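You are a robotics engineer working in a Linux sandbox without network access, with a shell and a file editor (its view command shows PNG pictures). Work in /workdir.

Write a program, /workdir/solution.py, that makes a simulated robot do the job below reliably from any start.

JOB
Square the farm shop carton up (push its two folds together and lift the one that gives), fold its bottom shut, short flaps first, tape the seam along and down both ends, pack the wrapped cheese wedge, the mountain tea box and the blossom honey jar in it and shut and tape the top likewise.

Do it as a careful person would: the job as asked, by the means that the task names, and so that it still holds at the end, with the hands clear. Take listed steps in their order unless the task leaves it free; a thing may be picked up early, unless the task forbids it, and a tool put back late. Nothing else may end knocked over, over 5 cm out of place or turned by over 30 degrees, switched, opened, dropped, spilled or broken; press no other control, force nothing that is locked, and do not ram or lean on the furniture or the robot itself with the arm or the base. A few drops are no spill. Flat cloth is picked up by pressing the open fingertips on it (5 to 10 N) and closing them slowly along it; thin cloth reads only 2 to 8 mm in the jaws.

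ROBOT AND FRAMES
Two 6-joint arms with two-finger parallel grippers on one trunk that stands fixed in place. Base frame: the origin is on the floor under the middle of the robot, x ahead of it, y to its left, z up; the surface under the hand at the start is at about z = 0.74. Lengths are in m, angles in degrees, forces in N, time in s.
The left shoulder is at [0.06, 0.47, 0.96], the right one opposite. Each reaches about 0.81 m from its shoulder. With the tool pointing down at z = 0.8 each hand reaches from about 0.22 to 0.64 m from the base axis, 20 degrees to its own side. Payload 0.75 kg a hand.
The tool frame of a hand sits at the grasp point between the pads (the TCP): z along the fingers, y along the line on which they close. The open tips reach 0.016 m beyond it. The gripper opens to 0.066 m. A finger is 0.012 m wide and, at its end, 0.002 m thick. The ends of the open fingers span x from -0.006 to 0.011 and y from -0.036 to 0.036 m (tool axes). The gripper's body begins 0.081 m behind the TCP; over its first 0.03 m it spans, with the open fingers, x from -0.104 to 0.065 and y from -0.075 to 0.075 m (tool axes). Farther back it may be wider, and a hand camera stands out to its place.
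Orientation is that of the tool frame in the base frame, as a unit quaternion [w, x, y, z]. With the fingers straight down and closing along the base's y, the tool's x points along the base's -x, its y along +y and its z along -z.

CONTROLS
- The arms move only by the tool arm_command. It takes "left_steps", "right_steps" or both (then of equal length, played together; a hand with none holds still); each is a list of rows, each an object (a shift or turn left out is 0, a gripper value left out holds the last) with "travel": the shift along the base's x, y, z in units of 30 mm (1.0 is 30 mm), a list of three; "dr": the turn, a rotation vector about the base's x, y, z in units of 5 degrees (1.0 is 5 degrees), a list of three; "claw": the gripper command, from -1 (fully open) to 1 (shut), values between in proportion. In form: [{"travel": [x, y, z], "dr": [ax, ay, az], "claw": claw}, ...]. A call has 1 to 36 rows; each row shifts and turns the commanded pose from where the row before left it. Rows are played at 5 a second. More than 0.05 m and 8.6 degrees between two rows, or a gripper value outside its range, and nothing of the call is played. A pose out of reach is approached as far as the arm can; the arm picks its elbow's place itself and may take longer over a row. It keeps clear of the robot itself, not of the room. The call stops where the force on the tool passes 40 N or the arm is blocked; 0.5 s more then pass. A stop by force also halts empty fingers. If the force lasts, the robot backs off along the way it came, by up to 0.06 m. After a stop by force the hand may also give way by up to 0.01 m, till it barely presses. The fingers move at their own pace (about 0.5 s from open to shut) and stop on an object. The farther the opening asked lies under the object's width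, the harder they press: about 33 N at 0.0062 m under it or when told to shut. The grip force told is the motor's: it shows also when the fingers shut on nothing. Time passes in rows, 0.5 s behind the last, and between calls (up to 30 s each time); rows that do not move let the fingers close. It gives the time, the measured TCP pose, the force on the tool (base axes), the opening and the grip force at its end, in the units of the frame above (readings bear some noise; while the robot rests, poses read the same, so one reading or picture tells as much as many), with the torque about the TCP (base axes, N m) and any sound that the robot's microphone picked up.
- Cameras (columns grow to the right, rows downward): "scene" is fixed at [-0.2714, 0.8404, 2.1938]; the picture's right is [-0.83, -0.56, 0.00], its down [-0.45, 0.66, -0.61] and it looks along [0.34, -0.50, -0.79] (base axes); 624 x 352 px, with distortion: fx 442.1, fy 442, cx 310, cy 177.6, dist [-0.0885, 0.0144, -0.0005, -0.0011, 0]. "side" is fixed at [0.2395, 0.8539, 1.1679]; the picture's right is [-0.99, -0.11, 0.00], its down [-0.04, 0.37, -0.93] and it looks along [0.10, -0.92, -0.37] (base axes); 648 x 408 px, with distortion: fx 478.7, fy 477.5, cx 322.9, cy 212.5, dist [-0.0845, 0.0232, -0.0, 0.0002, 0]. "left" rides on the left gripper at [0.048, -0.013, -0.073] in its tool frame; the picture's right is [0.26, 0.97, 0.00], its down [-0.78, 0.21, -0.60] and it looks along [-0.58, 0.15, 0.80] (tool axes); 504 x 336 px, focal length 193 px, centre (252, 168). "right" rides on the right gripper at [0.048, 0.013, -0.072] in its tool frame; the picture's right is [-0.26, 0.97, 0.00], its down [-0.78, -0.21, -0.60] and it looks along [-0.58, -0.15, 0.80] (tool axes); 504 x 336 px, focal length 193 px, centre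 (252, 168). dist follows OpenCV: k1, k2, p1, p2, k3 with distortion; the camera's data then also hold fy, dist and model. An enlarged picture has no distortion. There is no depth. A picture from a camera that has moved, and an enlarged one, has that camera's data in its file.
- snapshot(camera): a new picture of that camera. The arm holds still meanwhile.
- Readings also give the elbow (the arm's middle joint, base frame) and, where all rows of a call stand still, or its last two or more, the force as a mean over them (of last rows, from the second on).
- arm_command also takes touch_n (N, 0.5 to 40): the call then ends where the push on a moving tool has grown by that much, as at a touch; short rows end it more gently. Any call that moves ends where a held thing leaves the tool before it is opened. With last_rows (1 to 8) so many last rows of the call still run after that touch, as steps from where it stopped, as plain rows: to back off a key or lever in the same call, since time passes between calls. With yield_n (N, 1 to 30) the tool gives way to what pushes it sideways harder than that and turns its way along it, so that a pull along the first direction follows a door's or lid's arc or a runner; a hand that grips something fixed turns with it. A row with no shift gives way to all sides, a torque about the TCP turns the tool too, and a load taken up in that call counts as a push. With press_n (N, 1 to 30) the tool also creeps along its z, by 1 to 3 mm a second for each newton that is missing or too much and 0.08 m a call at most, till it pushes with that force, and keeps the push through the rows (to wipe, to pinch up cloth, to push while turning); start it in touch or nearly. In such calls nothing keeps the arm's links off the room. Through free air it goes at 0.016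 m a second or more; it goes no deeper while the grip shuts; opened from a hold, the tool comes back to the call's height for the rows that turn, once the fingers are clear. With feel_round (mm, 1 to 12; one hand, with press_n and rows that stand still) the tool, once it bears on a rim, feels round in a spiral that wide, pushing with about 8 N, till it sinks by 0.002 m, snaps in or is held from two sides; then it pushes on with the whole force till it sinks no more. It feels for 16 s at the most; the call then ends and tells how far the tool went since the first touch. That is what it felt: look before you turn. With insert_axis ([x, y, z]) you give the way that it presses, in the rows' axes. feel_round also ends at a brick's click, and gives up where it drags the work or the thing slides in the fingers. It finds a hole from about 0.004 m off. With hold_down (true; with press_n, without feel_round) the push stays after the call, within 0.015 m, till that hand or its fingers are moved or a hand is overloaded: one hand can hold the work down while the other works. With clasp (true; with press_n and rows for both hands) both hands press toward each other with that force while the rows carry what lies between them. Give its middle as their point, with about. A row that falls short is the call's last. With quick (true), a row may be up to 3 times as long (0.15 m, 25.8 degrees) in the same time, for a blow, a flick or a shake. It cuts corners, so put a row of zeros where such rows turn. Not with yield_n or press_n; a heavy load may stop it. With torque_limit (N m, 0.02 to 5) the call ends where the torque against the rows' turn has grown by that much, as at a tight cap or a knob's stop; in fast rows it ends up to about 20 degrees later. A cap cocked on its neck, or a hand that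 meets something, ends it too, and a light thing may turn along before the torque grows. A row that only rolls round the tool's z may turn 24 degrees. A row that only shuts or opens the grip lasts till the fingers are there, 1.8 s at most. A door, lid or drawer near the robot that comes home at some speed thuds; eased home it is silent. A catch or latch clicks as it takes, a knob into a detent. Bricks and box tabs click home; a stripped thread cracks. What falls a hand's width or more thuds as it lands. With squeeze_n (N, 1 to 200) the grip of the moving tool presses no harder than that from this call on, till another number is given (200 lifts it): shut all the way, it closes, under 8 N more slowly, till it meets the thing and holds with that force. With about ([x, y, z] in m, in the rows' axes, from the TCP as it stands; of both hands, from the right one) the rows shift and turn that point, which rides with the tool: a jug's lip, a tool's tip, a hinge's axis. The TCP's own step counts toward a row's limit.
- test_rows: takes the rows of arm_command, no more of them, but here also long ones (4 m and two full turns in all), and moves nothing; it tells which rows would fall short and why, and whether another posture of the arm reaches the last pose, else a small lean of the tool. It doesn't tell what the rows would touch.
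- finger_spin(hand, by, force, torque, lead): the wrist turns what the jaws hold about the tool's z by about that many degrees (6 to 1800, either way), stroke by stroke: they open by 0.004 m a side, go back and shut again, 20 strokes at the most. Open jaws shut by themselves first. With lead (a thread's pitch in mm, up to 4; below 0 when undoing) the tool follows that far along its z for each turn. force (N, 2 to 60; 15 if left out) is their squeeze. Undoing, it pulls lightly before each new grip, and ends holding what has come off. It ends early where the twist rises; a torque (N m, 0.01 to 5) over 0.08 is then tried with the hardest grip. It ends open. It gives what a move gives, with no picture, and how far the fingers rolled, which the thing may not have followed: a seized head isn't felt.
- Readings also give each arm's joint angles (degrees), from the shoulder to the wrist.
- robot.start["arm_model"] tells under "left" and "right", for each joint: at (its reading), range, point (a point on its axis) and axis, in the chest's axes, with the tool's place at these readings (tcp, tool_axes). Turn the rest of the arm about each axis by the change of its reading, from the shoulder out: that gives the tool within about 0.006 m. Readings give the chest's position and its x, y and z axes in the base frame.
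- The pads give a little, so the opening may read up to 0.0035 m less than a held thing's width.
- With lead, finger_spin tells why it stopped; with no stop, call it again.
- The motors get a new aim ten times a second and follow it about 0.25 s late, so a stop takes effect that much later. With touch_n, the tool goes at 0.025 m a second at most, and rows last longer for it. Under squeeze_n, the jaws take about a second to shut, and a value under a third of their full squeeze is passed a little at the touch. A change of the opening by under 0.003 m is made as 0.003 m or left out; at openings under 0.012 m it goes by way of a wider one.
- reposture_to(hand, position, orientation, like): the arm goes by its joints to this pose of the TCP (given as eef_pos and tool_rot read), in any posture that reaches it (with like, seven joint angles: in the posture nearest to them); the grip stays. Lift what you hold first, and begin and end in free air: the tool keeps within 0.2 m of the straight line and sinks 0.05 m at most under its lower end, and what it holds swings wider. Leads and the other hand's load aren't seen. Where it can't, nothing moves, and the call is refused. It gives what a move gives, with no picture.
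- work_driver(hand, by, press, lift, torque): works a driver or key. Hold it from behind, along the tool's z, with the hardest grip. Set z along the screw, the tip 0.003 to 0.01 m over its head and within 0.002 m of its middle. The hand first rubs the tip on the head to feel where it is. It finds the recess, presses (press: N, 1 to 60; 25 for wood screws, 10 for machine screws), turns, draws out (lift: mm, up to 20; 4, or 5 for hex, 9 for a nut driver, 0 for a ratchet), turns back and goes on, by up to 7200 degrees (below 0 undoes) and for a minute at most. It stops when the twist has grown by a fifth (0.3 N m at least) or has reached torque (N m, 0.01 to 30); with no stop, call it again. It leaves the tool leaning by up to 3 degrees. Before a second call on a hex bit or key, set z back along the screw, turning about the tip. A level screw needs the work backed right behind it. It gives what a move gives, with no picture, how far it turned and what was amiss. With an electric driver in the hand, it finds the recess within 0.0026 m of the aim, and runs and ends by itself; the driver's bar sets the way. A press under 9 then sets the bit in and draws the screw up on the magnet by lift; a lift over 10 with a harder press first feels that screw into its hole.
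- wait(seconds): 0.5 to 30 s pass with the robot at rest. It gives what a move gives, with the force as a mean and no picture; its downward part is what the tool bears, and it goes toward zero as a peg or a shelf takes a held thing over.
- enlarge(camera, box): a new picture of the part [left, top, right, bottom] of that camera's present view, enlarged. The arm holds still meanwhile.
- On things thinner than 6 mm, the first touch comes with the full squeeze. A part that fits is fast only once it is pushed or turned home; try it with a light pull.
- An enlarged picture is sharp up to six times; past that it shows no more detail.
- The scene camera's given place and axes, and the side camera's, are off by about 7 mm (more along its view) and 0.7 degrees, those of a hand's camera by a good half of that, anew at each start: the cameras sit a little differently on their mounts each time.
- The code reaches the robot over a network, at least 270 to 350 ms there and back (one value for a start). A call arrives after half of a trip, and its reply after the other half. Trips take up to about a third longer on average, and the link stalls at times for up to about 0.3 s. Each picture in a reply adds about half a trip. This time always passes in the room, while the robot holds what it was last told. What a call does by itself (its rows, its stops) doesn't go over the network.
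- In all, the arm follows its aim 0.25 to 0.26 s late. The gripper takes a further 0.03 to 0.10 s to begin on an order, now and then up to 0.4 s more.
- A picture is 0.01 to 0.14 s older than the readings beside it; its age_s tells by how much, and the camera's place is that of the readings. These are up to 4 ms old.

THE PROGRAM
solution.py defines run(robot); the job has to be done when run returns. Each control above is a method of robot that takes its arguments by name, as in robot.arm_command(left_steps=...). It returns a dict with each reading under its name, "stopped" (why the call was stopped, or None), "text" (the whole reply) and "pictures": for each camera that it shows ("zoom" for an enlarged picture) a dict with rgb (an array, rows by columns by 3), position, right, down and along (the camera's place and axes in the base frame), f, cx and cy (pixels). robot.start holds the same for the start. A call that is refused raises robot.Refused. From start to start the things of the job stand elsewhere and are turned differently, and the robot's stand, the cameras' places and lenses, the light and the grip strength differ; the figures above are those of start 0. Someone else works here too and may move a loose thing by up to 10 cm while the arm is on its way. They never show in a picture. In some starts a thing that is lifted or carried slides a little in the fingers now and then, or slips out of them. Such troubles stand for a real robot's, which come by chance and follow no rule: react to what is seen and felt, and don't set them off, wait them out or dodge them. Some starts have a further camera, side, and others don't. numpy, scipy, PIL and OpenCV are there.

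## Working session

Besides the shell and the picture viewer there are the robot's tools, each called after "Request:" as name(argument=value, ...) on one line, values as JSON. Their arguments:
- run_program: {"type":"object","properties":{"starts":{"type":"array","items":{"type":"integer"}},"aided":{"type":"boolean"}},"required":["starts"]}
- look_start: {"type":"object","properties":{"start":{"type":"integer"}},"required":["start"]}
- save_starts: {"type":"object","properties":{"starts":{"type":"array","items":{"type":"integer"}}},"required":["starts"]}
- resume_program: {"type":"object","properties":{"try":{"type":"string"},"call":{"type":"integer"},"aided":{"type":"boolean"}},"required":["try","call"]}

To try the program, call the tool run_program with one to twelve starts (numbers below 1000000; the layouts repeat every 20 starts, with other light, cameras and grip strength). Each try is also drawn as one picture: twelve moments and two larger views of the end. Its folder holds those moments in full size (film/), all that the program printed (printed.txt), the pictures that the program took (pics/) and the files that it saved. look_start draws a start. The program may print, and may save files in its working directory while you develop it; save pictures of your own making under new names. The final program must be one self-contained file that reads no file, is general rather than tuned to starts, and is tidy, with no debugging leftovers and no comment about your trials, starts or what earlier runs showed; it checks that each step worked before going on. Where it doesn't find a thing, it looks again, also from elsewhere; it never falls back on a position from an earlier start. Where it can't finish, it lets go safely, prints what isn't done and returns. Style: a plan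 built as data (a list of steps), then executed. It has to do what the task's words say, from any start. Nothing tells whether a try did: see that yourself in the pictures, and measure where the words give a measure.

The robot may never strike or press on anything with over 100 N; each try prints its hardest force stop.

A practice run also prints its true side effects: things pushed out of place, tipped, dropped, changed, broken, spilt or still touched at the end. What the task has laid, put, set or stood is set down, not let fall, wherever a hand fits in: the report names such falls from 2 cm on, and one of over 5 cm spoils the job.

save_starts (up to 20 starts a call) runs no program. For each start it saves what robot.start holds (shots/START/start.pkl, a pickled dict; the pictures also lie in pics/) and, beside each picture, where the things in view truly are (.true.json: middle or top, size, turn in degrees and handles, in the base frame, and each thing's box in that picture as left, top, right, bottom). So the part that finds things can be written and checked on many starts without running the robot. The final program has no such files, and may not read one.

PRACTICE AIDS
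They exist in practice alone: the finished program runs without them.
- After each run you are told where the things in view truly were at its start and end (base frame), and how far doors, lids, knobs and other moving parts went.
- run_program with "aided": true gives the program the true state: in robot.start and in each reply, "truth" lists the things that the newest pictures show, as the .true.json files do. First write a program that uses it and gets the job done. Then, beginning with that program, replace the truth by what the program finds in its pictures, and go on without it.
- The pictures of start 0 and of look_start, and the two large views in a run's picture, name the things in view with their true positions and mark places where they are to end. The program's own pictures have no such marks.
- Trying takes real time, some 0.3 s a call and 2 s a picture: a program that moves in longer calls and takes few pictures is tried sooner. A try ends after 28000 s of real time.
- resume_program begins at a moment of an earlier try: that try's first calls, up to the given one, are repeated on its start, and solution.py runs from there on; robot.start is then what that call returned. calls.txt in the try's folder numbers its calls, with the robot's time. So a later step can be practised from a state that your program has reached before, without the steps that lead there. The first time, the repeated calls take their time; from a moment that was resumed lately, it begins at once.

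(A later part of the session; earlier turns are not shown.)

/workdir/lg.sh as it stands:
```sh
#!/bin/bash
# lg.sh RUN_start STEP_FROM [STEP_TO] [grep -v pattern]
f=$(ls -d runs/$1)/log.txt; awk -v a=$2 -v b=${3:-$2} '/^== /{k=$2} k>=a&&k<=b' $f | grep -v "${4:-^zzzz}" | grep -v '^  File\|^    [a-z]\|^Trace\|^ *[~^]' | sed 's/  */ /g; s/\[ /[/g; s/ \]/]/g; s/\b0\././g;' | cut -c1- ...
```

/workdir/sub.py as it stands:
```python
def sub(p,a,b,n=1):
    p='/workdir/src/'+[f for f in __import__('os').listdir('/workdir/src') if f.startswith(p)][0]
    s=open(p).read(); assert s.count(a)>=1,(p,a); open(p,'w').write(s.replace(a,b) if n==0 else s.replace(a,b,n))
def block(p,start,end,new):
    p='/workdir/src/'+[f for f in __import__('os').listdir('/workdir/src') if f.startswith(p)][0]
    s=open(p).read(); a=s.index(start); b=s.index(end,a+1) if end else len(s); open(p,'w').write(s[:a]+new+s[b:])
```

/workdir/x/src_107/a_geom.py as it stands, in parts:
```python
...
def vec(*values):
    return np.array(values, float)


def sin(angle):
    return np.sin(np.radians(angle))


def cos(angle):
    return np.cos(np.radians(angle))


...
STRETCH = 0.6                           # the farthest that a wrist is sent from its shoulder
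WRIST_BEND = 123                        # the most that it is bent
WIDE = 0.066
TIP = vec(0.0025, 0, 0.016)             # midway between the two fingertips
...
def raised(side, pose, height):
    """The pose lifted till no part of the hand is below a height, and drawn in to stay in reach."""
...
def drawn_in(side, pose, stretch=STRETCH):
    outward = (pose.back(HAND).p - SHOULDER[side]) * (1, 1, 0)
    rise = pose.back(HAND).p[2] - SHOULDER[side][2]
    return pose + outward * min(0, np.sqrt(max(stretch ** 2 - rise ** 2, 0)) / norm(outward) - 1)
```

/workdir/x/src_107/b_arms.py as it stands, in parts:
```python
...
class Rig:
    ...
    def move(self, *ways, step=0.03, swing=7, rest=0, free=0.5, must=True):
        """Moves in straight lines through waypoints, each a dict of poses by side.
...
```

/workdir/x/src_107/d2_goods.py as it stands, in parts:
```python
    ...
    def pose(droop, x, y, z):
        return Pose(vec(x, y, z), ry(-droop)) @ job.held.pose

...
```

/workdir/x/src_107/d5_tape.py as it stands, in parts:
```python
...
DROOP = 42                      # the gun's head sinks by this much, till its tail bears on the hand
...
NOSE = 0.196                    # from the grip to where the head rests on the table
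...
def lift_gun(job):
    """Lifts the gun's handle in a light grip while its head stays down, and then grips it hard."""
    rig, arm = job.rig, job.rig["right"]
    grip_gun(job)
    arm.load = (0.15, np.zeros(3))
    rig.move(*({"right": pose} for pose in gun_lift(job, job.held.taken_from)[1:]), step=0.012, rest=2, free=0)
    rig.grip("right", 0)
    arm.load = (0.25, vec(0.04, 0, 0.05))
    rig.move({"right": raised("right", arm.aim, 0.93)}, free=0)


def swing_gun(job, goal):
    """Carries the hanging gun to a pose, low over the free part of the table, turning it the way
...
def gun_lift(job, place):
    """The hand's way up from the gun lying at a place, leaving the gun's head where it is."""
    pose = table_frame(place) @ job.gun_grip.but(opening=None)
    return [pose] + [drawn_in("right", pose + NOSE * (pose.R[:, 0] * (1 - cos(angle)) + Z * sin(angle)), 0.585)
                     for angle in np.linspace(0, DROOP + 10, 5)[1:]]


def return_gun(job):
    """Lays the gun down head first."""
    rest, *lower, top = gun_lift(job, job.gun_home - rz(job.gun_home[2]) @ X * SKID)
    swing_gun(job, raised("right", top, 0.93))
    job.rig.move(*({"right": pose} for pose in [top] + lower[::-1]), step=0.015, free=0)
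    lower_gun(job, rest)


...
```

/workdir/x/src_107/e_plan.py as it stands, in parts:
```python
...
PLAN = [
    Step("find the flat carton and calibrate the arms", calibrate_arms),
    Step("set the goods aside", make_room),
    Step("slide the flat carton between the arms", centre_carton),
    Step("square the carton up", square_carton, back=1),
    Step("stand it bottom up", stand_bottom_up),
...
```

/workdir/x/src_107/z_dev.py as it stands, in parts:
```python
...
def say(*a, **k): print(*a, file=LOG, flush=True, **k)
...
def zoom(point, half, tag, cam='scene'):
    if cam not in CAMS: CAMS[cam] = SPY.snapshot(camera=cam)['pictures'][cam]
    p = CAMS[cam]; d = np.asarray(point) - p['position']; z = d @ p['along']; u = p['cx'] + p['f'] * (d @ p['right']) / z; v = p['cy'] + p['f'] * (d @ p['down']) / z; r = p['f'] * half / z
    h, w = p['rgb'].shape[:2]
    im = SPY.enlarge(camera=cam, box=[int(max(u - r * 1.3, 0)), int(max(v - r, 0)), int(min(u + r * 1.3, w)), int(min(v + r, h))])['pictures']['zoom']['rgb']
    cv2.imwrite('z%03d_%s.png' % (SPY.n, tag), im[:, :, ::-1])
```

```bash
cd /workdir && W=190 ./lg.sh 105_start51 9 9 | head -60; cat src/z_dev.py
```

```text
== 9 take the tape gun (call 174)
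 c175 r [.3 -.42 1.064] e [-.1 . 4.] [.2 -.5 .1] F [6 2 4] w .0661 q [10 -22 111 3 90 3]
 c176 r [.271 -.456 1.079] e [-1.9 .3 2.8] [-.1 -.3 .3] F [5 1 3] w .0661 q [15 -30 116 -11 92 18]
 search c177 tape gun [.609 -.585 17.742] true []
 c178 r [.447 -.49 .993] e [2.1 -1.2 -2.] [-.1 . .1] F [-6 0 0] w .0661 q [8 -4 112 -26 57 25]
 search c179 tape gun [.609 -.585 18.202] true ([.574, -.607, .769], 18.0, 0)
 c180 r [.539 -.635 .884] e [-1.6 .6 .1] [.4 1.1 -.3] F [3 -1 3] w .0661 q [-20 36 71 3 75 144]
 search c181 tape gun [.607 -.584 18.784] true ([.574, -.607, .769], 18.0, 0)
 c182 r [.538 -.635 .819] e [-.7 .9 -.1] [.3 .4 .] F [2 0 5] w .0661 q [-20 40 76 3 64 143]
 search c183 tape gun [.607 -.583 18.859] true ([.574, -.607, .769], 18.0, 0)
 c184 r [.537 -.635 .789] e [-1.6 .3 -.4] [.4 .5 -.] F [2 -1 3] w .0661 q [-20 43 78 3 60 143]
 c185 r [.537 -.636 .759] e [-1.9 -1. -.] [-.1 .2 .1] F [-3 1 5] w .0661 q [-20 46 78 2 56 143]
 c187 r [.609 -.611 .909] e [-.2 -.4 -4.1] [-.2 .5 -.] F [-22 5 -6] w .0221 q [-16 50 39 2 91 148]
 c189 r [.608 -.61 .942] e [-.1 .5 -3.6] [-. .5 -.1] F [-18 6 -8] M [-.3 .1 .] w .0213 q [-16 51 32 2 98 148]
 c190 TEXT stopped in row 3 (right hand): the force on the tool passed its limit at 51 N (the readings are from after the stop); the commanded pose is now the measured one {}
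 c190 r [.585 -.603 .897] e [. . .] [. . .] F [-13 4 -5] M [-.1 .2 .] w .0207 q [-16 48 46 2 91 148]
 FAILED c190 an arm was stopped on its way ['take_gun:1864', 'swing_gun:1857', '_logged_move:2313']
 -> make_safe c190
 c192 r [.573 -.6 1.021] e [5.8 -1.6 15.] [-.4 -1.7 -.3] F [0 0 -4] M [-.2 .3 -.] w .0207 q [-16 47 23 2 114 148]
 c192 l [.279 .007 1.05] e [2.7 -7.9 16.9] [-1.5 -2. -1.1] F [1 -1 -6] w .0599 q [-77 15 80 35 66 -67]
 c193 l [.304 .414 1.083] e [4. -6.5 23.4] [-2.2 -2.3 .1] F [7 -2 3] w .0661 q [-12 -22 108 0 92 -3]
 -> return_gun c193
 c194 r [.599 -.617 .944] e [2.1 -1.9 -2.3] [-.1 -.1 -.] F [14 -4 -1] M [-.2 .4 -.] w .0207 q [-17 47 39 3 94 147]
 c195 r [.534 -.638 .816] e [4.3 -.7 13.2] [-.3 -1.8 .2] F [0 -1 3] M [-. -.1 -.] w .0207 q [-21 38 80 3 60 142]
 c196 r [.528 -.639 .799] e [3. .2 9.5] [-.1 -1.4 -.3] F [2 -1 1] w .0207 q [-21 39 82 3 58 142]
 c197 r [.527 -.641 .791] e [1.7 -1.2 9.7] [-.1 -1.3 -.2] F [1 0 2] w .0207 q [-22 40 82 3 57 142]
 c198 r [.526 -.641 .785] e [.9 -1.9 10.2] [-.1 -1.3 -.3] F [2 -1 2] w .0207 q [-22 41 82 3 56 142]
 c199 r [.527 -.642 .778] e [1.5 -2.2 10.3] [-.1 -1.4 -.3] F [1 0 1] w .0207 q [-22 42 82 3 55 142]
 c200 r [.525 -.642 .771] e [.3 -2.4 10.9] [-. -1.3 -.3] F [0 0 3] w .0207 q [-22 42 83 3 54 142]
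 c202 r [.528 -.642 .891] e [2.6 -2.6 6.7] [. -1.1 -.3] F [1 -1 -5] w .0661 q [-22 32 76 3 71 142]
 c203 r [.302 -.421 1.069] e [1.9 -1.3 8.5] [.6 3. .3] F [7 1 4] w .0661 q [9 -20 108 4 94 1]
 c203 l [.299 .418 1.072] e [-1.1 -1.9 12.] [-1.4 -.8 .1] F [1 1 2] w .0661 q [-12 -23 110 1 91 -2]
 -> look_again c203
 c204 r [.332 -.188 1.16] e [2.1 1.5 4.2] [-1.7 1. .8] F [-6 -6 -6] w .0661 q [39 1 71 13 96 -17]
 c204 l [.331 .127 1.159] e [.6 -2.8 3.4] [-1. 2. -.6] F [-6 7 -6] w .0661 q [-47 9 61 -10 96 11]
 TRUE c206 [.352 -.01 .866] hd -14.5 Zz -1.00 th 90 bbf=53 fbf=53 lbf=94 rbf=93
 carton [.351 -.009 -14.321 90.188 53.242 82.332 54.424 80.714] support [.76]
 -> check_gun c206
 c207 r [.275 -.457 1.079] e [1.5 -.4 3.] [1.5 .4 -.5] F [6 1 5] w .0661 q [13 -30 115 -9 92 17]
 search c208 tape gun [.607 -.595 19.245] true []
 c209 r [.442 -.498 .995] e [-1.1 .3 .2] [.6 .6 -.3] F [-8 0 -2] w .0661 q [6 -5 113 -24 58 23]
 search c210 tape gun [.608 -.595 19.829] true ([.573, -.618, .769], 20.0, 0)
== 9 take the tape gun (call 218)
 c219 r [.299 -.42 1.062] e [-1.3 .1 2.3] [2.3 .6 -.3] F [8 1 4] w .0661 q [8 -22 111 5 90 1]
 c220 r [.273 -.456 1.079] e [-.6 .4 3.4] [1.2 -.1 -.5] F [6 2 4] w .0661 q [14 -30 115 -10 92 18]
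 search c221 tape gun [.607 -.596 19.229] true []
 c222 r [.443 -.5 .995] e [.1 -1.4 -.1] [.7 .3 -.1] F [-7 0 -2] w .0661 q [5 -5 113 -24 57 23]
 search c223 tape gun [.608 -.595 19.903] true ([.573, -.618, .769], 20.0, 0)
 c224 r [.539 -.647 .882] e [-1.2 1.3 -2.1] [-.2 -3.6 .1] F [2 0 3] w .0661 q [-22 33 75 4 68 140]
 search c225 tape gun [.606 -.594 19.852] true ([.573, -.618, .769], 20.0, 0)
 c226 r [.536 -.648 .819] e [-1.5 -.8 -.4] [-.2 -2. -.4] F [3 0 4] w .0661 q [-22 39 78 3 61 141]
 search c227 tape gun [.606 -.593 20.253] true ([.573, -.618, .769], 20.0, 0)
 c228 r [.534 -.646 .785] e [-5. .6 -3.9] [.2 -.2 -.3] F [-8 4 2] w .0661 q [-22 43 78 3 59 141]
 c229 r [.536 -.646 .759] e [-2.8 .5 -.5] [.2 -.1 .1] F [-11 4 4] w .0661 q [-22 46 78 3 56 140]
 c231 r [.613 -.62 .912] e [3.4 .5 -1.5] [-.3 -.4 .5] F [-22 6 -7] w .0218 q [-16 51 36 2 92 146]
 c233 r [.608 -.619 .935] e [2.4 .5 -10.9] [-.1 .6 .2] F [4 -1 -9] M [-.2 . .] w .0218 q [-16 52 31 2 98 146]
 c234 TEXT stopped in row 3 (right hand): the force on the tool passed its limit at 47 N (the readings are from after the stop); the commanded pose is now the measured one {}
 c234 r [.568 -.606 .902] e [. . .] [. . .] F [-10 3 -6] M [-.1 . .] w .0218 q [-16 42 56 2 86 145]
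 FAILED c234 an arm was stopped on its way ['take_gun:1864', 'swing_gun:1857', '_logged_move:2313']
 -> make_safe c234
# ======== development hook ========
import pickle, time, traceback
np.set_printoptions(precision=3, suppress=True, linewidth=200)
LOG = open('log.txt', 'w')
def say(*a, **k): print(*a, file=LOG, flush=True, **k)
class Spy:
    def __init__(s, rb, n):
        s.rb = rb; s.n = n; s.start = rb.start; s.Refused = rb.Refused; s.truth = {}; s.fresh = {}; s.last = rb.start; s.note(rb.start)
    def note(s, r):
        s.fresh = {t['name'].replace('farm shop carton ', ''): t for t in r.get('truth') or []}; s.truth.update(s.fresh)
    def __getattr__(s, k):
        def f(**kw):
            r = getattr(s.rb, k)(**kw); s.n += 1; s.last = r
            if k in ('snapshot', 'enlarge'): s.note(r)
            t = {a: b for a, b in r.items() if not a.startswith(('left_', 'right_', 'chest', 'pictures', 'text', 'truth', 'clock', 'stopped', 'stops so')) and 'joints allow' not in a}
            if 'heard' in r.get('text', '') and 'heard' not in t: t['heard*'] = r['text'].partition('heard')[2][:60]
            if VERBOSE is False and list(t) == ['heard']: t = {}
            if r.get('stopped') or (t and k not in ('snapshot', 'enlarge')): say('   c%d TEXT' % s.n, r.get('stopped'), str(t)[:260])
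            return r
        return f
SPY = None; VIEWS = []; TAG = ['']; VERBOSE = globals().get('VERBOSE', True)
_move = Rig.move
def _logged_move(self, *ways, **k):
    try: return _move(self, *ways, **k)
    finally:
        if VERBOSE:
            for side in {s for w in ways for s in w}:
                a = self[side]; say(' c%d' % SPY.n, side[0], a.pose.p, 'e', (a.lag * 1000).round(1), turn_of(a.pose.R @ a.aim.R.T).round(1), 'F', np.round(SPY.last.get(side + '_wrist_force', 0)).astype(int), *(('M', np.round(SPY.last.get(side + '_moment', 0), 1)) if a.load[0] > .2 else ()), 'w', a.opening, 'q', a.joints.round().astype(int))
Rig.move = _logged_move
_look = Rig.look
def _logged_look(self, side):
    v = _look(self, side); pic = SPY.last['pictures'][side]; a = self[side]
    rec = dict(n=SPY.n, tag=TAG[0], side=side, pic={k: x for k, x in pic.items() if k != 'rgb'}, png=cv2.imencode('.png', pic['rgb'])[1].tobytes(), truth=SPY.fresh, camera=(a.camera.p, a.camera.R), errors=a.errors.copy(), joints=a.joints, opening=a.opening)
    with open('views.pkl', 'ab') as f: pickle.dump(rec, f)
    return v
Rig.look = _logged_look
import copy
THINGS = {t.name: t for t in (CHEESE, TEA, JAR, GUN, FLAT_CARTON)}
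def freeze(o):
    if isinstance(o, Thing): return ('@T', o.name)
    if isinstance(o, Pose): return ('@P', o.p.tolist(), o.R.tolist(), o.opening, np.asarray(o.push).tolist())
    if isinstance(o, np.ndarray): return ('@A', o.tolist())
    if isinstance(o, np.generic): return o.item()
    if isinstance(o, (Job, Rig, Arm, Held)): return ('@O', type(o).__name__, freeze({k: v for k, v in o.__dict__.items() if k != 'robot'}))
    if isinstance(o, dict): return {freeze(k): freeze(v) for k, v in o.items()}
    if isinstance(o, (list, tuple)): return type(o)(freeze(v) for v in o)
    return o
def thaw(o):
    if isinstance(o, tuple) and o and isinstance(o[0], str) and o[0][:1] == '@':
        if o[0] == '@T': return THINGS[o[1]]
        if o[0] == '@P': return Pose(np.array(o[1]), np.array(o[2]), o[3], np.array(o[4]))
        if o[0] == '@A': return np.array(o[1])
        x = object.__new__(globals()[o[1]]); x.__dict__.update(thaw(o[2])); return x
    if isinstance(o, dict): return {thaw(k): thaw(v) for k, v in o.items()}
    if isinstance(o, (list, tuple)): return type(o)(thaw(v) for v in o)
    return o
def true_carton(T, raw=False):
    if not any(k.endswith('wall') and 'now' in t for k, t in T.items()): return None
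    th = [180 - t['now'] if k == 'back wall' else t['now'] for k, t in T.items() if k.endswith('wall') and 'now' in t][0]
    e = vec(-cos(th), sin(th), 0); m = vec(sin(th), cos(th), 0)
    W = {'front': -.075 * e - .0015 * Y, 'back': .075 * e + .0015 * Y, 'left': .11 * X + .0015 * m, 'right': -.11 * X - .0015 * m}; P = []; Q = []
    for k, t in T.items():
        w = k.split()
        if w[0] not in W: continue
        if w[1] == 'wall': P.append(W[w[0]]); Q.append(t['centre'])
        else: P.append(W[w[0]] + Z * (.051 if w[0] in ('front', 'back') else .047) * (1 if w[1] == 'top' else -1)); Q.append(t['pivot'])
    if len(P) < 3: return None
    P = np.array(P); Q = np.array(Q); R = Rotation.align_vectors(Q - Q.mean(0), P - P.mean(0))[0].as_matrix(); c = Q.mean(0) - R @ P.mean(0)
    if raw: return c, R
    return '%s hd %.1f Zz %.2f th %.0f ' % (c, wrap(heading(R[:, 0]), 180), R[2, 2], th) + ' '.join('%s=%.0f' % (''.join(w[0] for w in n.split()), t['now']) for n, t in sorted(T.items()) if n.endswith('flap') and abs(t['now']) > 1.5)
def _wrap(name, after):
    f = globals()[name]
    def g(*a, **k):
        r = f(*a, **k); after(r, *a, **k); return r
    globals()[name] = g
def _watched(r, *a, **k):
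    T = {}
    for v in r: T.update(v.truth)
    say('   TRUE c%d' % SPY.n, true_carton(T))
def _searched(r, views, thing, *a):
    t = [v for k, v in views[0].truth.items() if k.endswith(thing.name)]
    say('   search c%d' % SPY.n, thing.name, r, 'true', t and (t[0]['centre'], t[0]['yaw'], t[0].get('tilt')))
def _held(r, job):
    h = job.held; g = h.pose; a = job.rig[h.side]; fit = max(FITS[-2 if h.thing is GUN else -3:], key=lambda f: f.matched.sum()); t = [v for k, v in SPY.fresh.items() if k.endswith(h.thing.name)]; G = a.pose @ g
    mid = vec(-.0367, -.0098, .029) if h.thing is GUN else Z * h.thing.room[2] / 2
    say('   HELD c%d' % SPY.n, h.thing.name, (fit.values * (1, 1000, 1000, 1000)[-len(fit.values):]).round(), 'sup %.2f' % fit.support, 'err mm', t and ((G.place(mid) - t[0]['centre']) * 1000).round())
FITS = []
_wrap('watch', _watched); _wrap('search', _searched); _wrap('measure_held', _held)
_wrap('is_packed', lambda r, job, t, a: say('   packed', t.name, r))
_wrap('bare_spots', lambda r, job, side, spots, n: say('   bare', n, r))
_wrap('fit_outline', lambda r, *a, **k: FITS.append(r))
_wrap('fit_carton', lambda r, *a: say('   carton', r, 'support', [round(float(f.support), 2) for f in FITS if f.values is r]))
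_wrap('calibrate', lambda r, rig, *a: say('   cal', r.values[:3], 'support %.2f' % r.support, (r.matched / (r.in_sight + 10)).round(1), '\n    ', rig['left'].errors[:6].round(1), rig['right'].errors[:6].round(1)))
_wrap('roll', lambda r, job, *w, **k: say('   roll', [np.round(np.hstack(x), 3).tolist() for x in w[-1:]], job.rig.heard))
_look2 = Rig.look
def _look3(self, side):
    v = _look2(self, side); v.truth = SPY.fresh; return v
Rig.look = _look3
class Stop(BaseException): pass
def _traced(name):
    f = globals()[name]
    def g(*a, **k):
        say('   ->', name, 'c%d' % SPY.n)
        try: return f(*a, **k)
        except Exception as e:
            say('   FAILED in', name, 'c%d' % SPY.n, repr(e), [f.name + ':%d' % f.lineno for f in traceback.extract_tb(e.__traceback__)][1:5]); raise
    globals()[name] = g
for _n in ('make_safe', 'look_again', 'check_gun', 'hang_gun', 'shove_gun', 'give_up_hold', 'return_gun', 'stand_jar_up'): _traced(_n)
_run = run; _Job = Job; _print = print
def run(robot):
    global SPY
    first, last = 0, globals().get('LAST', 99); hist = {}
    if 'RESUME' in globals():
        first, n, state = RESUME; SPY = Spy(robot, n); job = thaw(state); job.rig.robot = SPY; job.__dict__.setdefault('trim', np.zeros(3)); job.__dict__.setdefault('gun_astray', job.gun_home is not None and job.__dict__.get('gun_left') is None); job.__dict__.setdefault('gun_seat', np.zeros(6))
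    else: SPY = Spy(robot, 0); job = Job(SPY)
    skip = [first]
    def logged(k, step, action):
        def f(job):
            if k < skip[0]: return
            skip[0] = 0
            if k not in hist: hist[k] = (SPY.n, freeze(job)); pickle.dump(hist, open('state.pkl', 'wb'))
            if k > last: raise Stop
            say('== %d %s (call %d)' % (k, step.name, SPY.n)); TAG[0] = k
            try: action(job)
            except Exception as e:
                if not isinstance(e, Failed): say('   FAILED CRASH', traceback.format_exc())
                say('   FAILED c%d' % SPY.n, e, [f.name + ':%d' % f.lineno for f in traceback.extract_tb(e.__traceback__)][1:4])
                if globals().get('HALT'): raise Stop
                raise
        return f
    for k, step in enumerate(PLAN): step.action = logged(k, step, step.action)
    try:
        _Job.__init__ = lambda self, r: self.__dict__.update(job.__dict__)
        _run(SPY)
    except Stop: pass
    except Exception as e: say(traceback.format_exc()); print('CRASH', repr(e))
    print('calls', SPY.n)
CAMS = {}
def zoom(point, half, tag, cam='scene'):
    if cam not in CAMS: CAMS[cam] = SPY.snapshot(camera=cam)['pictures'][cam]
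    p = CAMS[cam]; d = np.asarray(point) - p['position']; z = d @ p['along']; u = p['cx'] + p['f'] * (d @ p['right']) / z; v = p['cy'] + p['f'] * (d @ p['down']) / z; r = p['f'] * half / z
    h, w = p['rgb'].shape[:2]
    im = SPY.enlarge(camera=cam, box=[int(max(u - r * 1.3, 0)), int(max(v - r, 0)), int(min(u + r * 1.3, w)), int(min(v + r, h))])['pictures']['zoom']['rgb']
    cv2.imwrite('z%03d_%s.png' % (SPY.n, tag), im[:, :, ::-1])
```

```bash
cd /workdir && cat > x/t73.py <<'EOF'
def probe(job):
    global ELBOW_STEP
    rig, arm = job.rig, job.rig["right"]
    lift_gun(job)
    top = arm.aim
    zoom(top.p + vec(0.05, 0, -0.08), 0.25, 'top')
    inner = top + vec(-0.15, 0.05, 0.01)
    for es in (2, 4, 6, 8, 10):
        ELBOW_STEP = es
        say('ELBOW', es)
        ok = rig.move({"right": inner}, free=0, must=False)
        say('  ok', ok)
        ELBOW_STEP = 3
        rig.move({"right": top}, free=0, must=False, rest=2)
    raise Stop
PLAN[9].action = probe
EOF
python3 build.py x/t73.py @105_start51:9 && cat build.py | head -40
```

```text
resume 105_start51 call 174
"""python3 build.py [final] [extra files...] [@RUN:STEP]"""
import sys,glob,pickle
args=sys.argv[1:]
src=''.join(open(f).read() for f in sorted(glob.glob('src/[a-e]*_*.py'))).rstrip()+'\n'
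if 'final' not in args:
    for a in args:
        if a[0]=='@':
            r,k=a[1:].split(':'); d=glob.glob(f'runs/{r}*')[0]; h=pickle.load(open(d+'/state.pkl','rb')); k=int(k)
            src+='RESUME=%r\n'%((k,)+h[k],); print('resume',d.split('/')[1],'call',h[k][0])
        elif '=' in a: src+=a+'\n'
    src+=open('src/z_dev.py').read()
    for a in args:
        if a.endswith('.py'): src+='\n'+open(a).read()
open('solution.py','w').write(src)
```

Request:
resume_program(try="105_start51", call=174, aided=true)

```text
start 51: the program ran to its end; ended at 553 s after 28 calls; force stops 4, the hardest at 40 N; side effects: parcel back bottom is still touched; parcel front bottom is still touched; parcel gun is still touched; picture: runs/108_start51/film.png
truly, at the start (base frame, m): farm shop carton middle [0.333, -0.182, 0.742], turned -89.0 degrees; wrapped cheese wedge middle [0.319, 0.059, 0.76], turned 24.0 degrees; farm shop carton inside top [0.288, -0.182, 0.818], turned -89.0 degrees; mountain tea box middle [0.519, 0.161, 0.76], turned -149.0 degrees; blossom honey jar middle [0.445, 0.037, 0.771], turned 46.0 degrees; farm shop carton back top flap middle [0.423, -0.331, 0.751], turned to 0.0 degrees (shut 90.0, open 0.0); farm shop carton back wall middle [0.334, -0.332, 0.751], turned to 178.0 degrees (shut 90.0, open 0.0); farm shop carton left wall middle [0.332, -0.147, 0.748], turned to 2.0 degrees (shut 90.0, open 0.0); farm shop carton front top flap middle [0.422, -0.181, 0.742], turned to 0.0 degrees (shut 90.0, open 0.0); farm shop carton left top flap middle [0.417, -0.146, 0.748], turned to 0.0 degrees (shut 90.0, open 0.0); farm shop carton back bottom flap middle [0.245, -0.332, 0.751], turned to 0.0 degrees (shut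 90.0, open 0.0); farm shop carton left bottom flap middle [0.247, -0.147, 0.748], turned to 0.0 degrees (shut 90.0, open 0.0); farm shop carton front bottom flap middle [0.244, -0.183, 0.742], turned to 0.0 degrees (shut 90.0, open 0.0); leaflet middle [0.749, -0.212, 0.873], turned -107.0 degrees; red tape gun middle [0.574, -0.607, 0.769], turned 18.0 degrees
truly, at the end (base frame, m): farm shop carton middle [0.343, -0.09, 0.866], turned -15.0 degrees; wrapped cheese wedge middle [0.603, 0.275, 0.76], turned 149.0 degrees; farm shop carton inside top [0.362, -0.015, 0.911], turned -15.0 degrees; mountain tea box middle [0.581, 0.168, 0.76], turned 149.0 degrees; blossom honey jar middle [0.251, 0.22, 0.771], turned 46.0 degrees; farm shop carton left bottom flap middle [0.289, 0.005, 0.91], turned to 94.4 degrees (shut 90.0, open 0.0); farm shop carton back bottom flap middle [0.368, 0.024, 0.924], turned to 78.9 degrees (shut 90.0, open 0.0); red tape gun middle [0.649, -0.578, 0.928], turned 21.0 degrees; farm shop carton front bottom flap middle [0.352, -0.053, 0.924], turned to 80.4 degrees (shut 90.0, open 0.0); farm shop carton left wall middle [0.252, 0.014, 0.866], turned to 91.8 degrees (shut 90.0, open 0.0); farm shop carton back wall middle [0.377, 0.06, 0.866], turned to 88.2 degrees (shut 90.0, open 0.0); farm shop carton right bottom flap middle [0.431, -0.035, 0.911], turned to 92.9 degrees (shut 90.0, open 0.0); farm shop carton left top flap middle [0.252, 0.014, 0.782], turned to 0.0 degrees (shut 90.0, open 0.0); farm shop carton back top flap middle [0.377, 0.06, 0.778], turned to -0.4 degrees (shut 90.0, open 0.0); farm shop carton front top flap middle [0.343, -0.088, 0.778], turned to 2.3 degrees (shut 90.0, open 0.0); farm shop carton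 right top flap middle [0.468, -0.043, 0.782], turned to -0.0 degrees (shut 90.0, open 0.0)
truly, parts that move: farm shop carton back top flap turns from 90 (shut) to 0 (open) degrees: 0 at the start, -0.8 to 0.9 on the way, -0.4 at the end; farm shop carton back wall turns from 90 (shut) to 0 (open) degrees: 178 at the start, 45 to 178 on the way, 88.2 at the end; farm shop carton left wall turns from 90 (shut) to 0 (open) degrees: 2 at the start, 2 to 135 on the way, 91.8 at the end; farm shop carton front top flap turns from 90 (shut) to 0 (open) degrees: 0 at the start, 0 to 2.6 on the way, 2.3 at the end; farm shop carton left top flap turns from 90 (shut) to 0 (open) degrees: 0 at the start, 0 to 0 on the way, 0 at the end; farm shop carton back bottom flap turns from 90 (shut) to 0 (open) degrees: 0 at the start, 0 to 90.4 on the way, 78.9 at the end; farm shop carton left bottom flap turns from 90 (shut) to 0 (open) degrees: 0 at the start, 0 to 155.1 on the way, 94.4 at the end; farm shop carton front bottom flap turns from 90 (shut) to 0 (open) degrees: 0 at the start, -0.6 to 90.4 on the way, 80.4 at the end
calls 202
```

```bash
cd /workdir && W=200 ./lg.sh 108_start51 9 9 | tail -28; ls runs/108_start51/z*
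```

```text
 c185 r [.537 -.635 .759] e [-1.6 -.1 -.] [.2 .3 .3] F [2 -2 3] w .0661 q [-20 46 78 3 56 143]
 c186 TEXT stopped in row 1 (right hand): the held thing left the tool; the commanded pose is now the measured one {}
 c188 r [.61 -.613 .917] e [2.8 -2.6 3.8] [-.4 -.4 -.1] F [-22 5 -7] w .0224 q [-16 50 39 2 91 148]
 c190 r [.611 -.613 .951] e [4.4 -3.2 4.9] [-.4 -.3 -.4] F [-20 6 -8] M [-.2 . .] w .0221 q [-16 52 27 2 100 148]
ELBOW 2
 c193 TEXT stopped in row 4 (right hand): the force on the tool passed its limit at 40 N (the readings are from after the stop); the commanded pose is now the measured one {}
 c193 r [.605 -.611 .922] e [. . .] [. . .] F [-15 4 -7] M [-.1 .1 -.] w .0221 q [-16 52 33 2 98 149]
 ok False
 c194 r [.608 -.609 .928] e [1.2 .6 -18.] [.7 1.5 .1] F [20 -6 -11] M [-.3 . -.] w .0221 q [-16 52 32 3 98 148]
ELBOW 4
 c195 TEXT stopped in row 2 (right hand): the force on the tool passed its limit at 40 N (the readings are from after the stop); the commanded pose is now the measured one {}
 c195 r [.605 -.609 .915] e [. . .] [. . .] F [-11 3 -8] M [-.2 . -.] w .0221 q [-16 52 34 3 96 148]
 ok False
 c196 r [.61 -.612 .954] e [3.4 -1.9 8.1] [-.5 -.5 .] F [5 -2 -10] M [-.2 -. .] w .0221 q [-16 52 28 2 100 148]
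ELBOW 6
 c197 r [.461 -.562 .97] e [4.4 -1.8 14.1] [-.5 -1.2 .] F [13 -4 -4] M [-.1 .4 .] w .0221 q [-14 11 93 2 75 150]
 ok True
 c198 r [.611 -.611 .962] e [4. -1. 16.1] [-.7 -1.4 .2] F [-20 6 -8] M [-.2 . -.] w .0221 q [-16 51 28 2 100 148]
ELBOW 8
 c199 TEXT stopped in row 3 (right hand): the force on the tool passed its limit at 40 N (the readings are from after the stop); the commanded pose is now the measured one {}
 c199 r [.601 -.609 .921] e [. . .] [. . .] F [-12 3 -8] M [-.2 .1 -.] w .0221 q [-16 50 37 2 96 148]
 ok False
 c200 r [.611 -.61 .963] e [4.4 -.1 17.5] [-.5 -1.7 .2] F [-5 2 -6] M [-.2 .3 .] w .0221 q [-16 50 28 3 99 148]
ELBOW 10
 c201 TEXT stopped in row 4 (right hand): the force on the tool passed its limit at 40 N (the readings are from after the stop); the commanded pose is now the measured one {}
 c201 r [.586 -.604 .928] e [. . .] [. . .] F [-14 3 -6] M [-.1 .1 -.] w .0221 q [-16 44 48 2 91 148]
 ok False
 c202 r [.611 -.61 .956] e [3.6 .5 10.2] [-.2 -1.1 .1] F [-21 6 -9] M [-.3 .1 .] w .0221 q [-16 50 30 3 99 148]
runs/108_start51/z192_top.png
```

```bash
cd /workdir && for s in 101 102 103 106; do echo "-- $s"; cat runs/107_start$s/printed.txt | cut -c1-150; done; cat > x/e73.py <<'EOF'
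from sub import *
sub('a_geom', '''WRIST_BEND = 123                        # the most that it is bent
''', '''EASY_STRETCH = 0.572                    # beyond this, a laden elbow's friction reads as a great force
WRIST_BEND = 123                        # the most that a wrist is bent
''')
sub('d5', '''    rig.move({"right": raised("right", arm.aim, 0.93)}, free=0)
''', '''    rig.move({"right": hanging(arm.aim)}, free=0)
''')
sub('d5', '''    return [pose] + [drawn_in("right", pose + NOSE * (pose.R[:, 0] * (1 - cos(angle)) + Z * sin(angle)), 0.585)
                     for angle in np.linspace(0, DROOP + 10, 5)[1:]]
''', '''    return [pose] + [drawn_in("right", pose + NOSE * (pose.R[:, 0] * (1 - cos(angle)) + Z * sin(angle)), EASY_STRETCH)
                     for angle in np.linspace(0, DROOP + 10, 5)[1:]]


def hanging(pose):
    """The hand's pose raised till the gun hangs free."""
    return drawn_in("right", raised("right", pose, 0.93), EASY_STRETCH)
''')
sub('d5', '''    swing_gun(job, raised("right", top, 0.93))''', '''    swing_gun(job, hanging(top))''')
EOF
PYTHONPATH=. python3 x/e73.py && python3 build.py && grep -n "def can_hold" -A22 src/d2_goods.py; grep -n "def pick_up" -A40 src/d2_goods.py
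```

```text
-- 101
Could not set the goods aside: an arm was stopped on its way.
The carton is packed and taped.
-- 102
Could not take the tape gun: the tape gun could not be picked up.
Could not take the tape gun: an arm was stopped on its way.
Could not clear the hands and look again: the tape gun could not be picked up.
The carton is packed and taped.
-- 103
Could not tape the top's seam and near end: an arm was stopped on its way.
Could not tape the top's far end: the roller would not stay on the carton.
The carton is packed and taped.
-- 106
Could not take the tape gun: an arm was stopped on its way.
The carton is packed and taped.
51:def can_hold(job, side, thing, place, grip):
52-    pose = table_frame(place) @ grip
53-    carried = (hover(pose) @ grip.inverted).place(thing.footprint(np.zeros(3)) - Z * TABLE)
54-    return (reachable(side, pose, hover(pose)) and lowest(pose) > TABLE + 0.002
55-            and is_clear(job, thing, hand_room(pose), 0.006) and not inside(PLATFORM, pose.place(HAND_CAMERA), 0.022)
56-            and (thing in GUNS or carried[:, 0].min() > PLATFORM[:, 0].max() + 0.01))
57-
58-
59-def packing_grip(job, thing, place):
60-    """The left hand's best grip for packing a thing, with the carton where it stands or will stand."""
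61-    frame, planned = table_frame(place), Pose(WORK_PLACE + Z * UPRIGHT, rz(WORK_YAW))
62-    options = [grip for grip in grips(thing, [PACKING_LEAN]) if can_hold(job, "left", thing, place, grip)
63-               and (job.carton or not meets_carton(planned, hand_room(frame @ grip), 0.018))]
64-    return min(options, key=lambda grip: abs(inverse("left", frame @ grip)[5]), default=None)
65-
66-
67-def out_of_the_way(thing, place, slack=0.0):
68-    x, y, _ = thing.footprint(place).T
69-    return not any(((x0 + slack < x) & (x < x1 - slack) & (y0 < y) & (y < y1 - slack)).any()
70-                   for x0, x1, y0, y1 in ROOM_NEEDED)
71-
72-
73-def ways_to_move(job, side, thing, place):
104:def pick_up(job, side, thing, grip, squeeze, above):
105-    """Closes a hand on a thing, looking twice on the way. Returns False, with the thing's place
106-    renewed, if it was not where it was thought to be or is not between the fingers."""
107-    rig, arm = job.rig, job.rig[side]
108-    rig.travel({side: hover(table_frame(job.places[thing]) @ grip)}, above=above)
109-    for distance in (0.06, 0.03):
110-        known, seen = table_frame(job.places[thing]), search([rig.look(side)], thing, job.places[thing])
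111-        if seen is None:
112-            find(job, thing)
113-            if thing not in job.places or norm(job.places[thing][:2] - known.p[:2]) > 0.012:
114-                return False
115-            seen = job.places[thing]
116-            rig.travel({side: hover(known @ grip)}, above=above)
117-        seen[2] = heading(known.R[:, 0]) + wrap(seen[2] - heading(known.R[:, 0]), thing.turns.stop - thing.turns.start)
118-        job.places[thing] = seen
119-        pose = table_frame(seen) @ grip
120-        if norm(pose.p - (known @ grip).p) > 0.025 or abs(turn_of(pose.R @ (known @ grip).R.T)[2]) > 15:
121-            return False
122-        rig.move({side: pose.back(distance)}, rest=2)
123-    if rig.move({side: pose}, step=0.01, rest=2, free=0, must=False) and norm(arm.lag) < 0.009:
124-        if abs(rig.grip(side, 0, squeeze) - thing.grip_width) < 0.011:
125-            job.held = Held(side, thing, grip.inverted, job.places.pop(thing))
126-            return True
127-        rig.grip(side, WIDE)
128-    rig.move({side: hover(pose)})
129-    find(job, thing)
130-    return False
131-
132-
133-def let_go(job):
134-    job.rig.grip(job.held.side, WIDE)
135-    job.rig[job.held.side].load, job.held = (0.0, TIP), None
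136-
137-
138-def fit_held(job, parts, pose, guesses, spread):
139-    """The values for which pose(*values) shows the held thing as its hand's camera sees it."""
140-    view = job.rig.look(job.held.side)
141-    view.known[:] = True                # it lies in front of the fingers
142-
143-    def shape(values):
144-        return [(colour, (view.tool @ pose(*values)).place(corners)) for colour, corners in parts]
```

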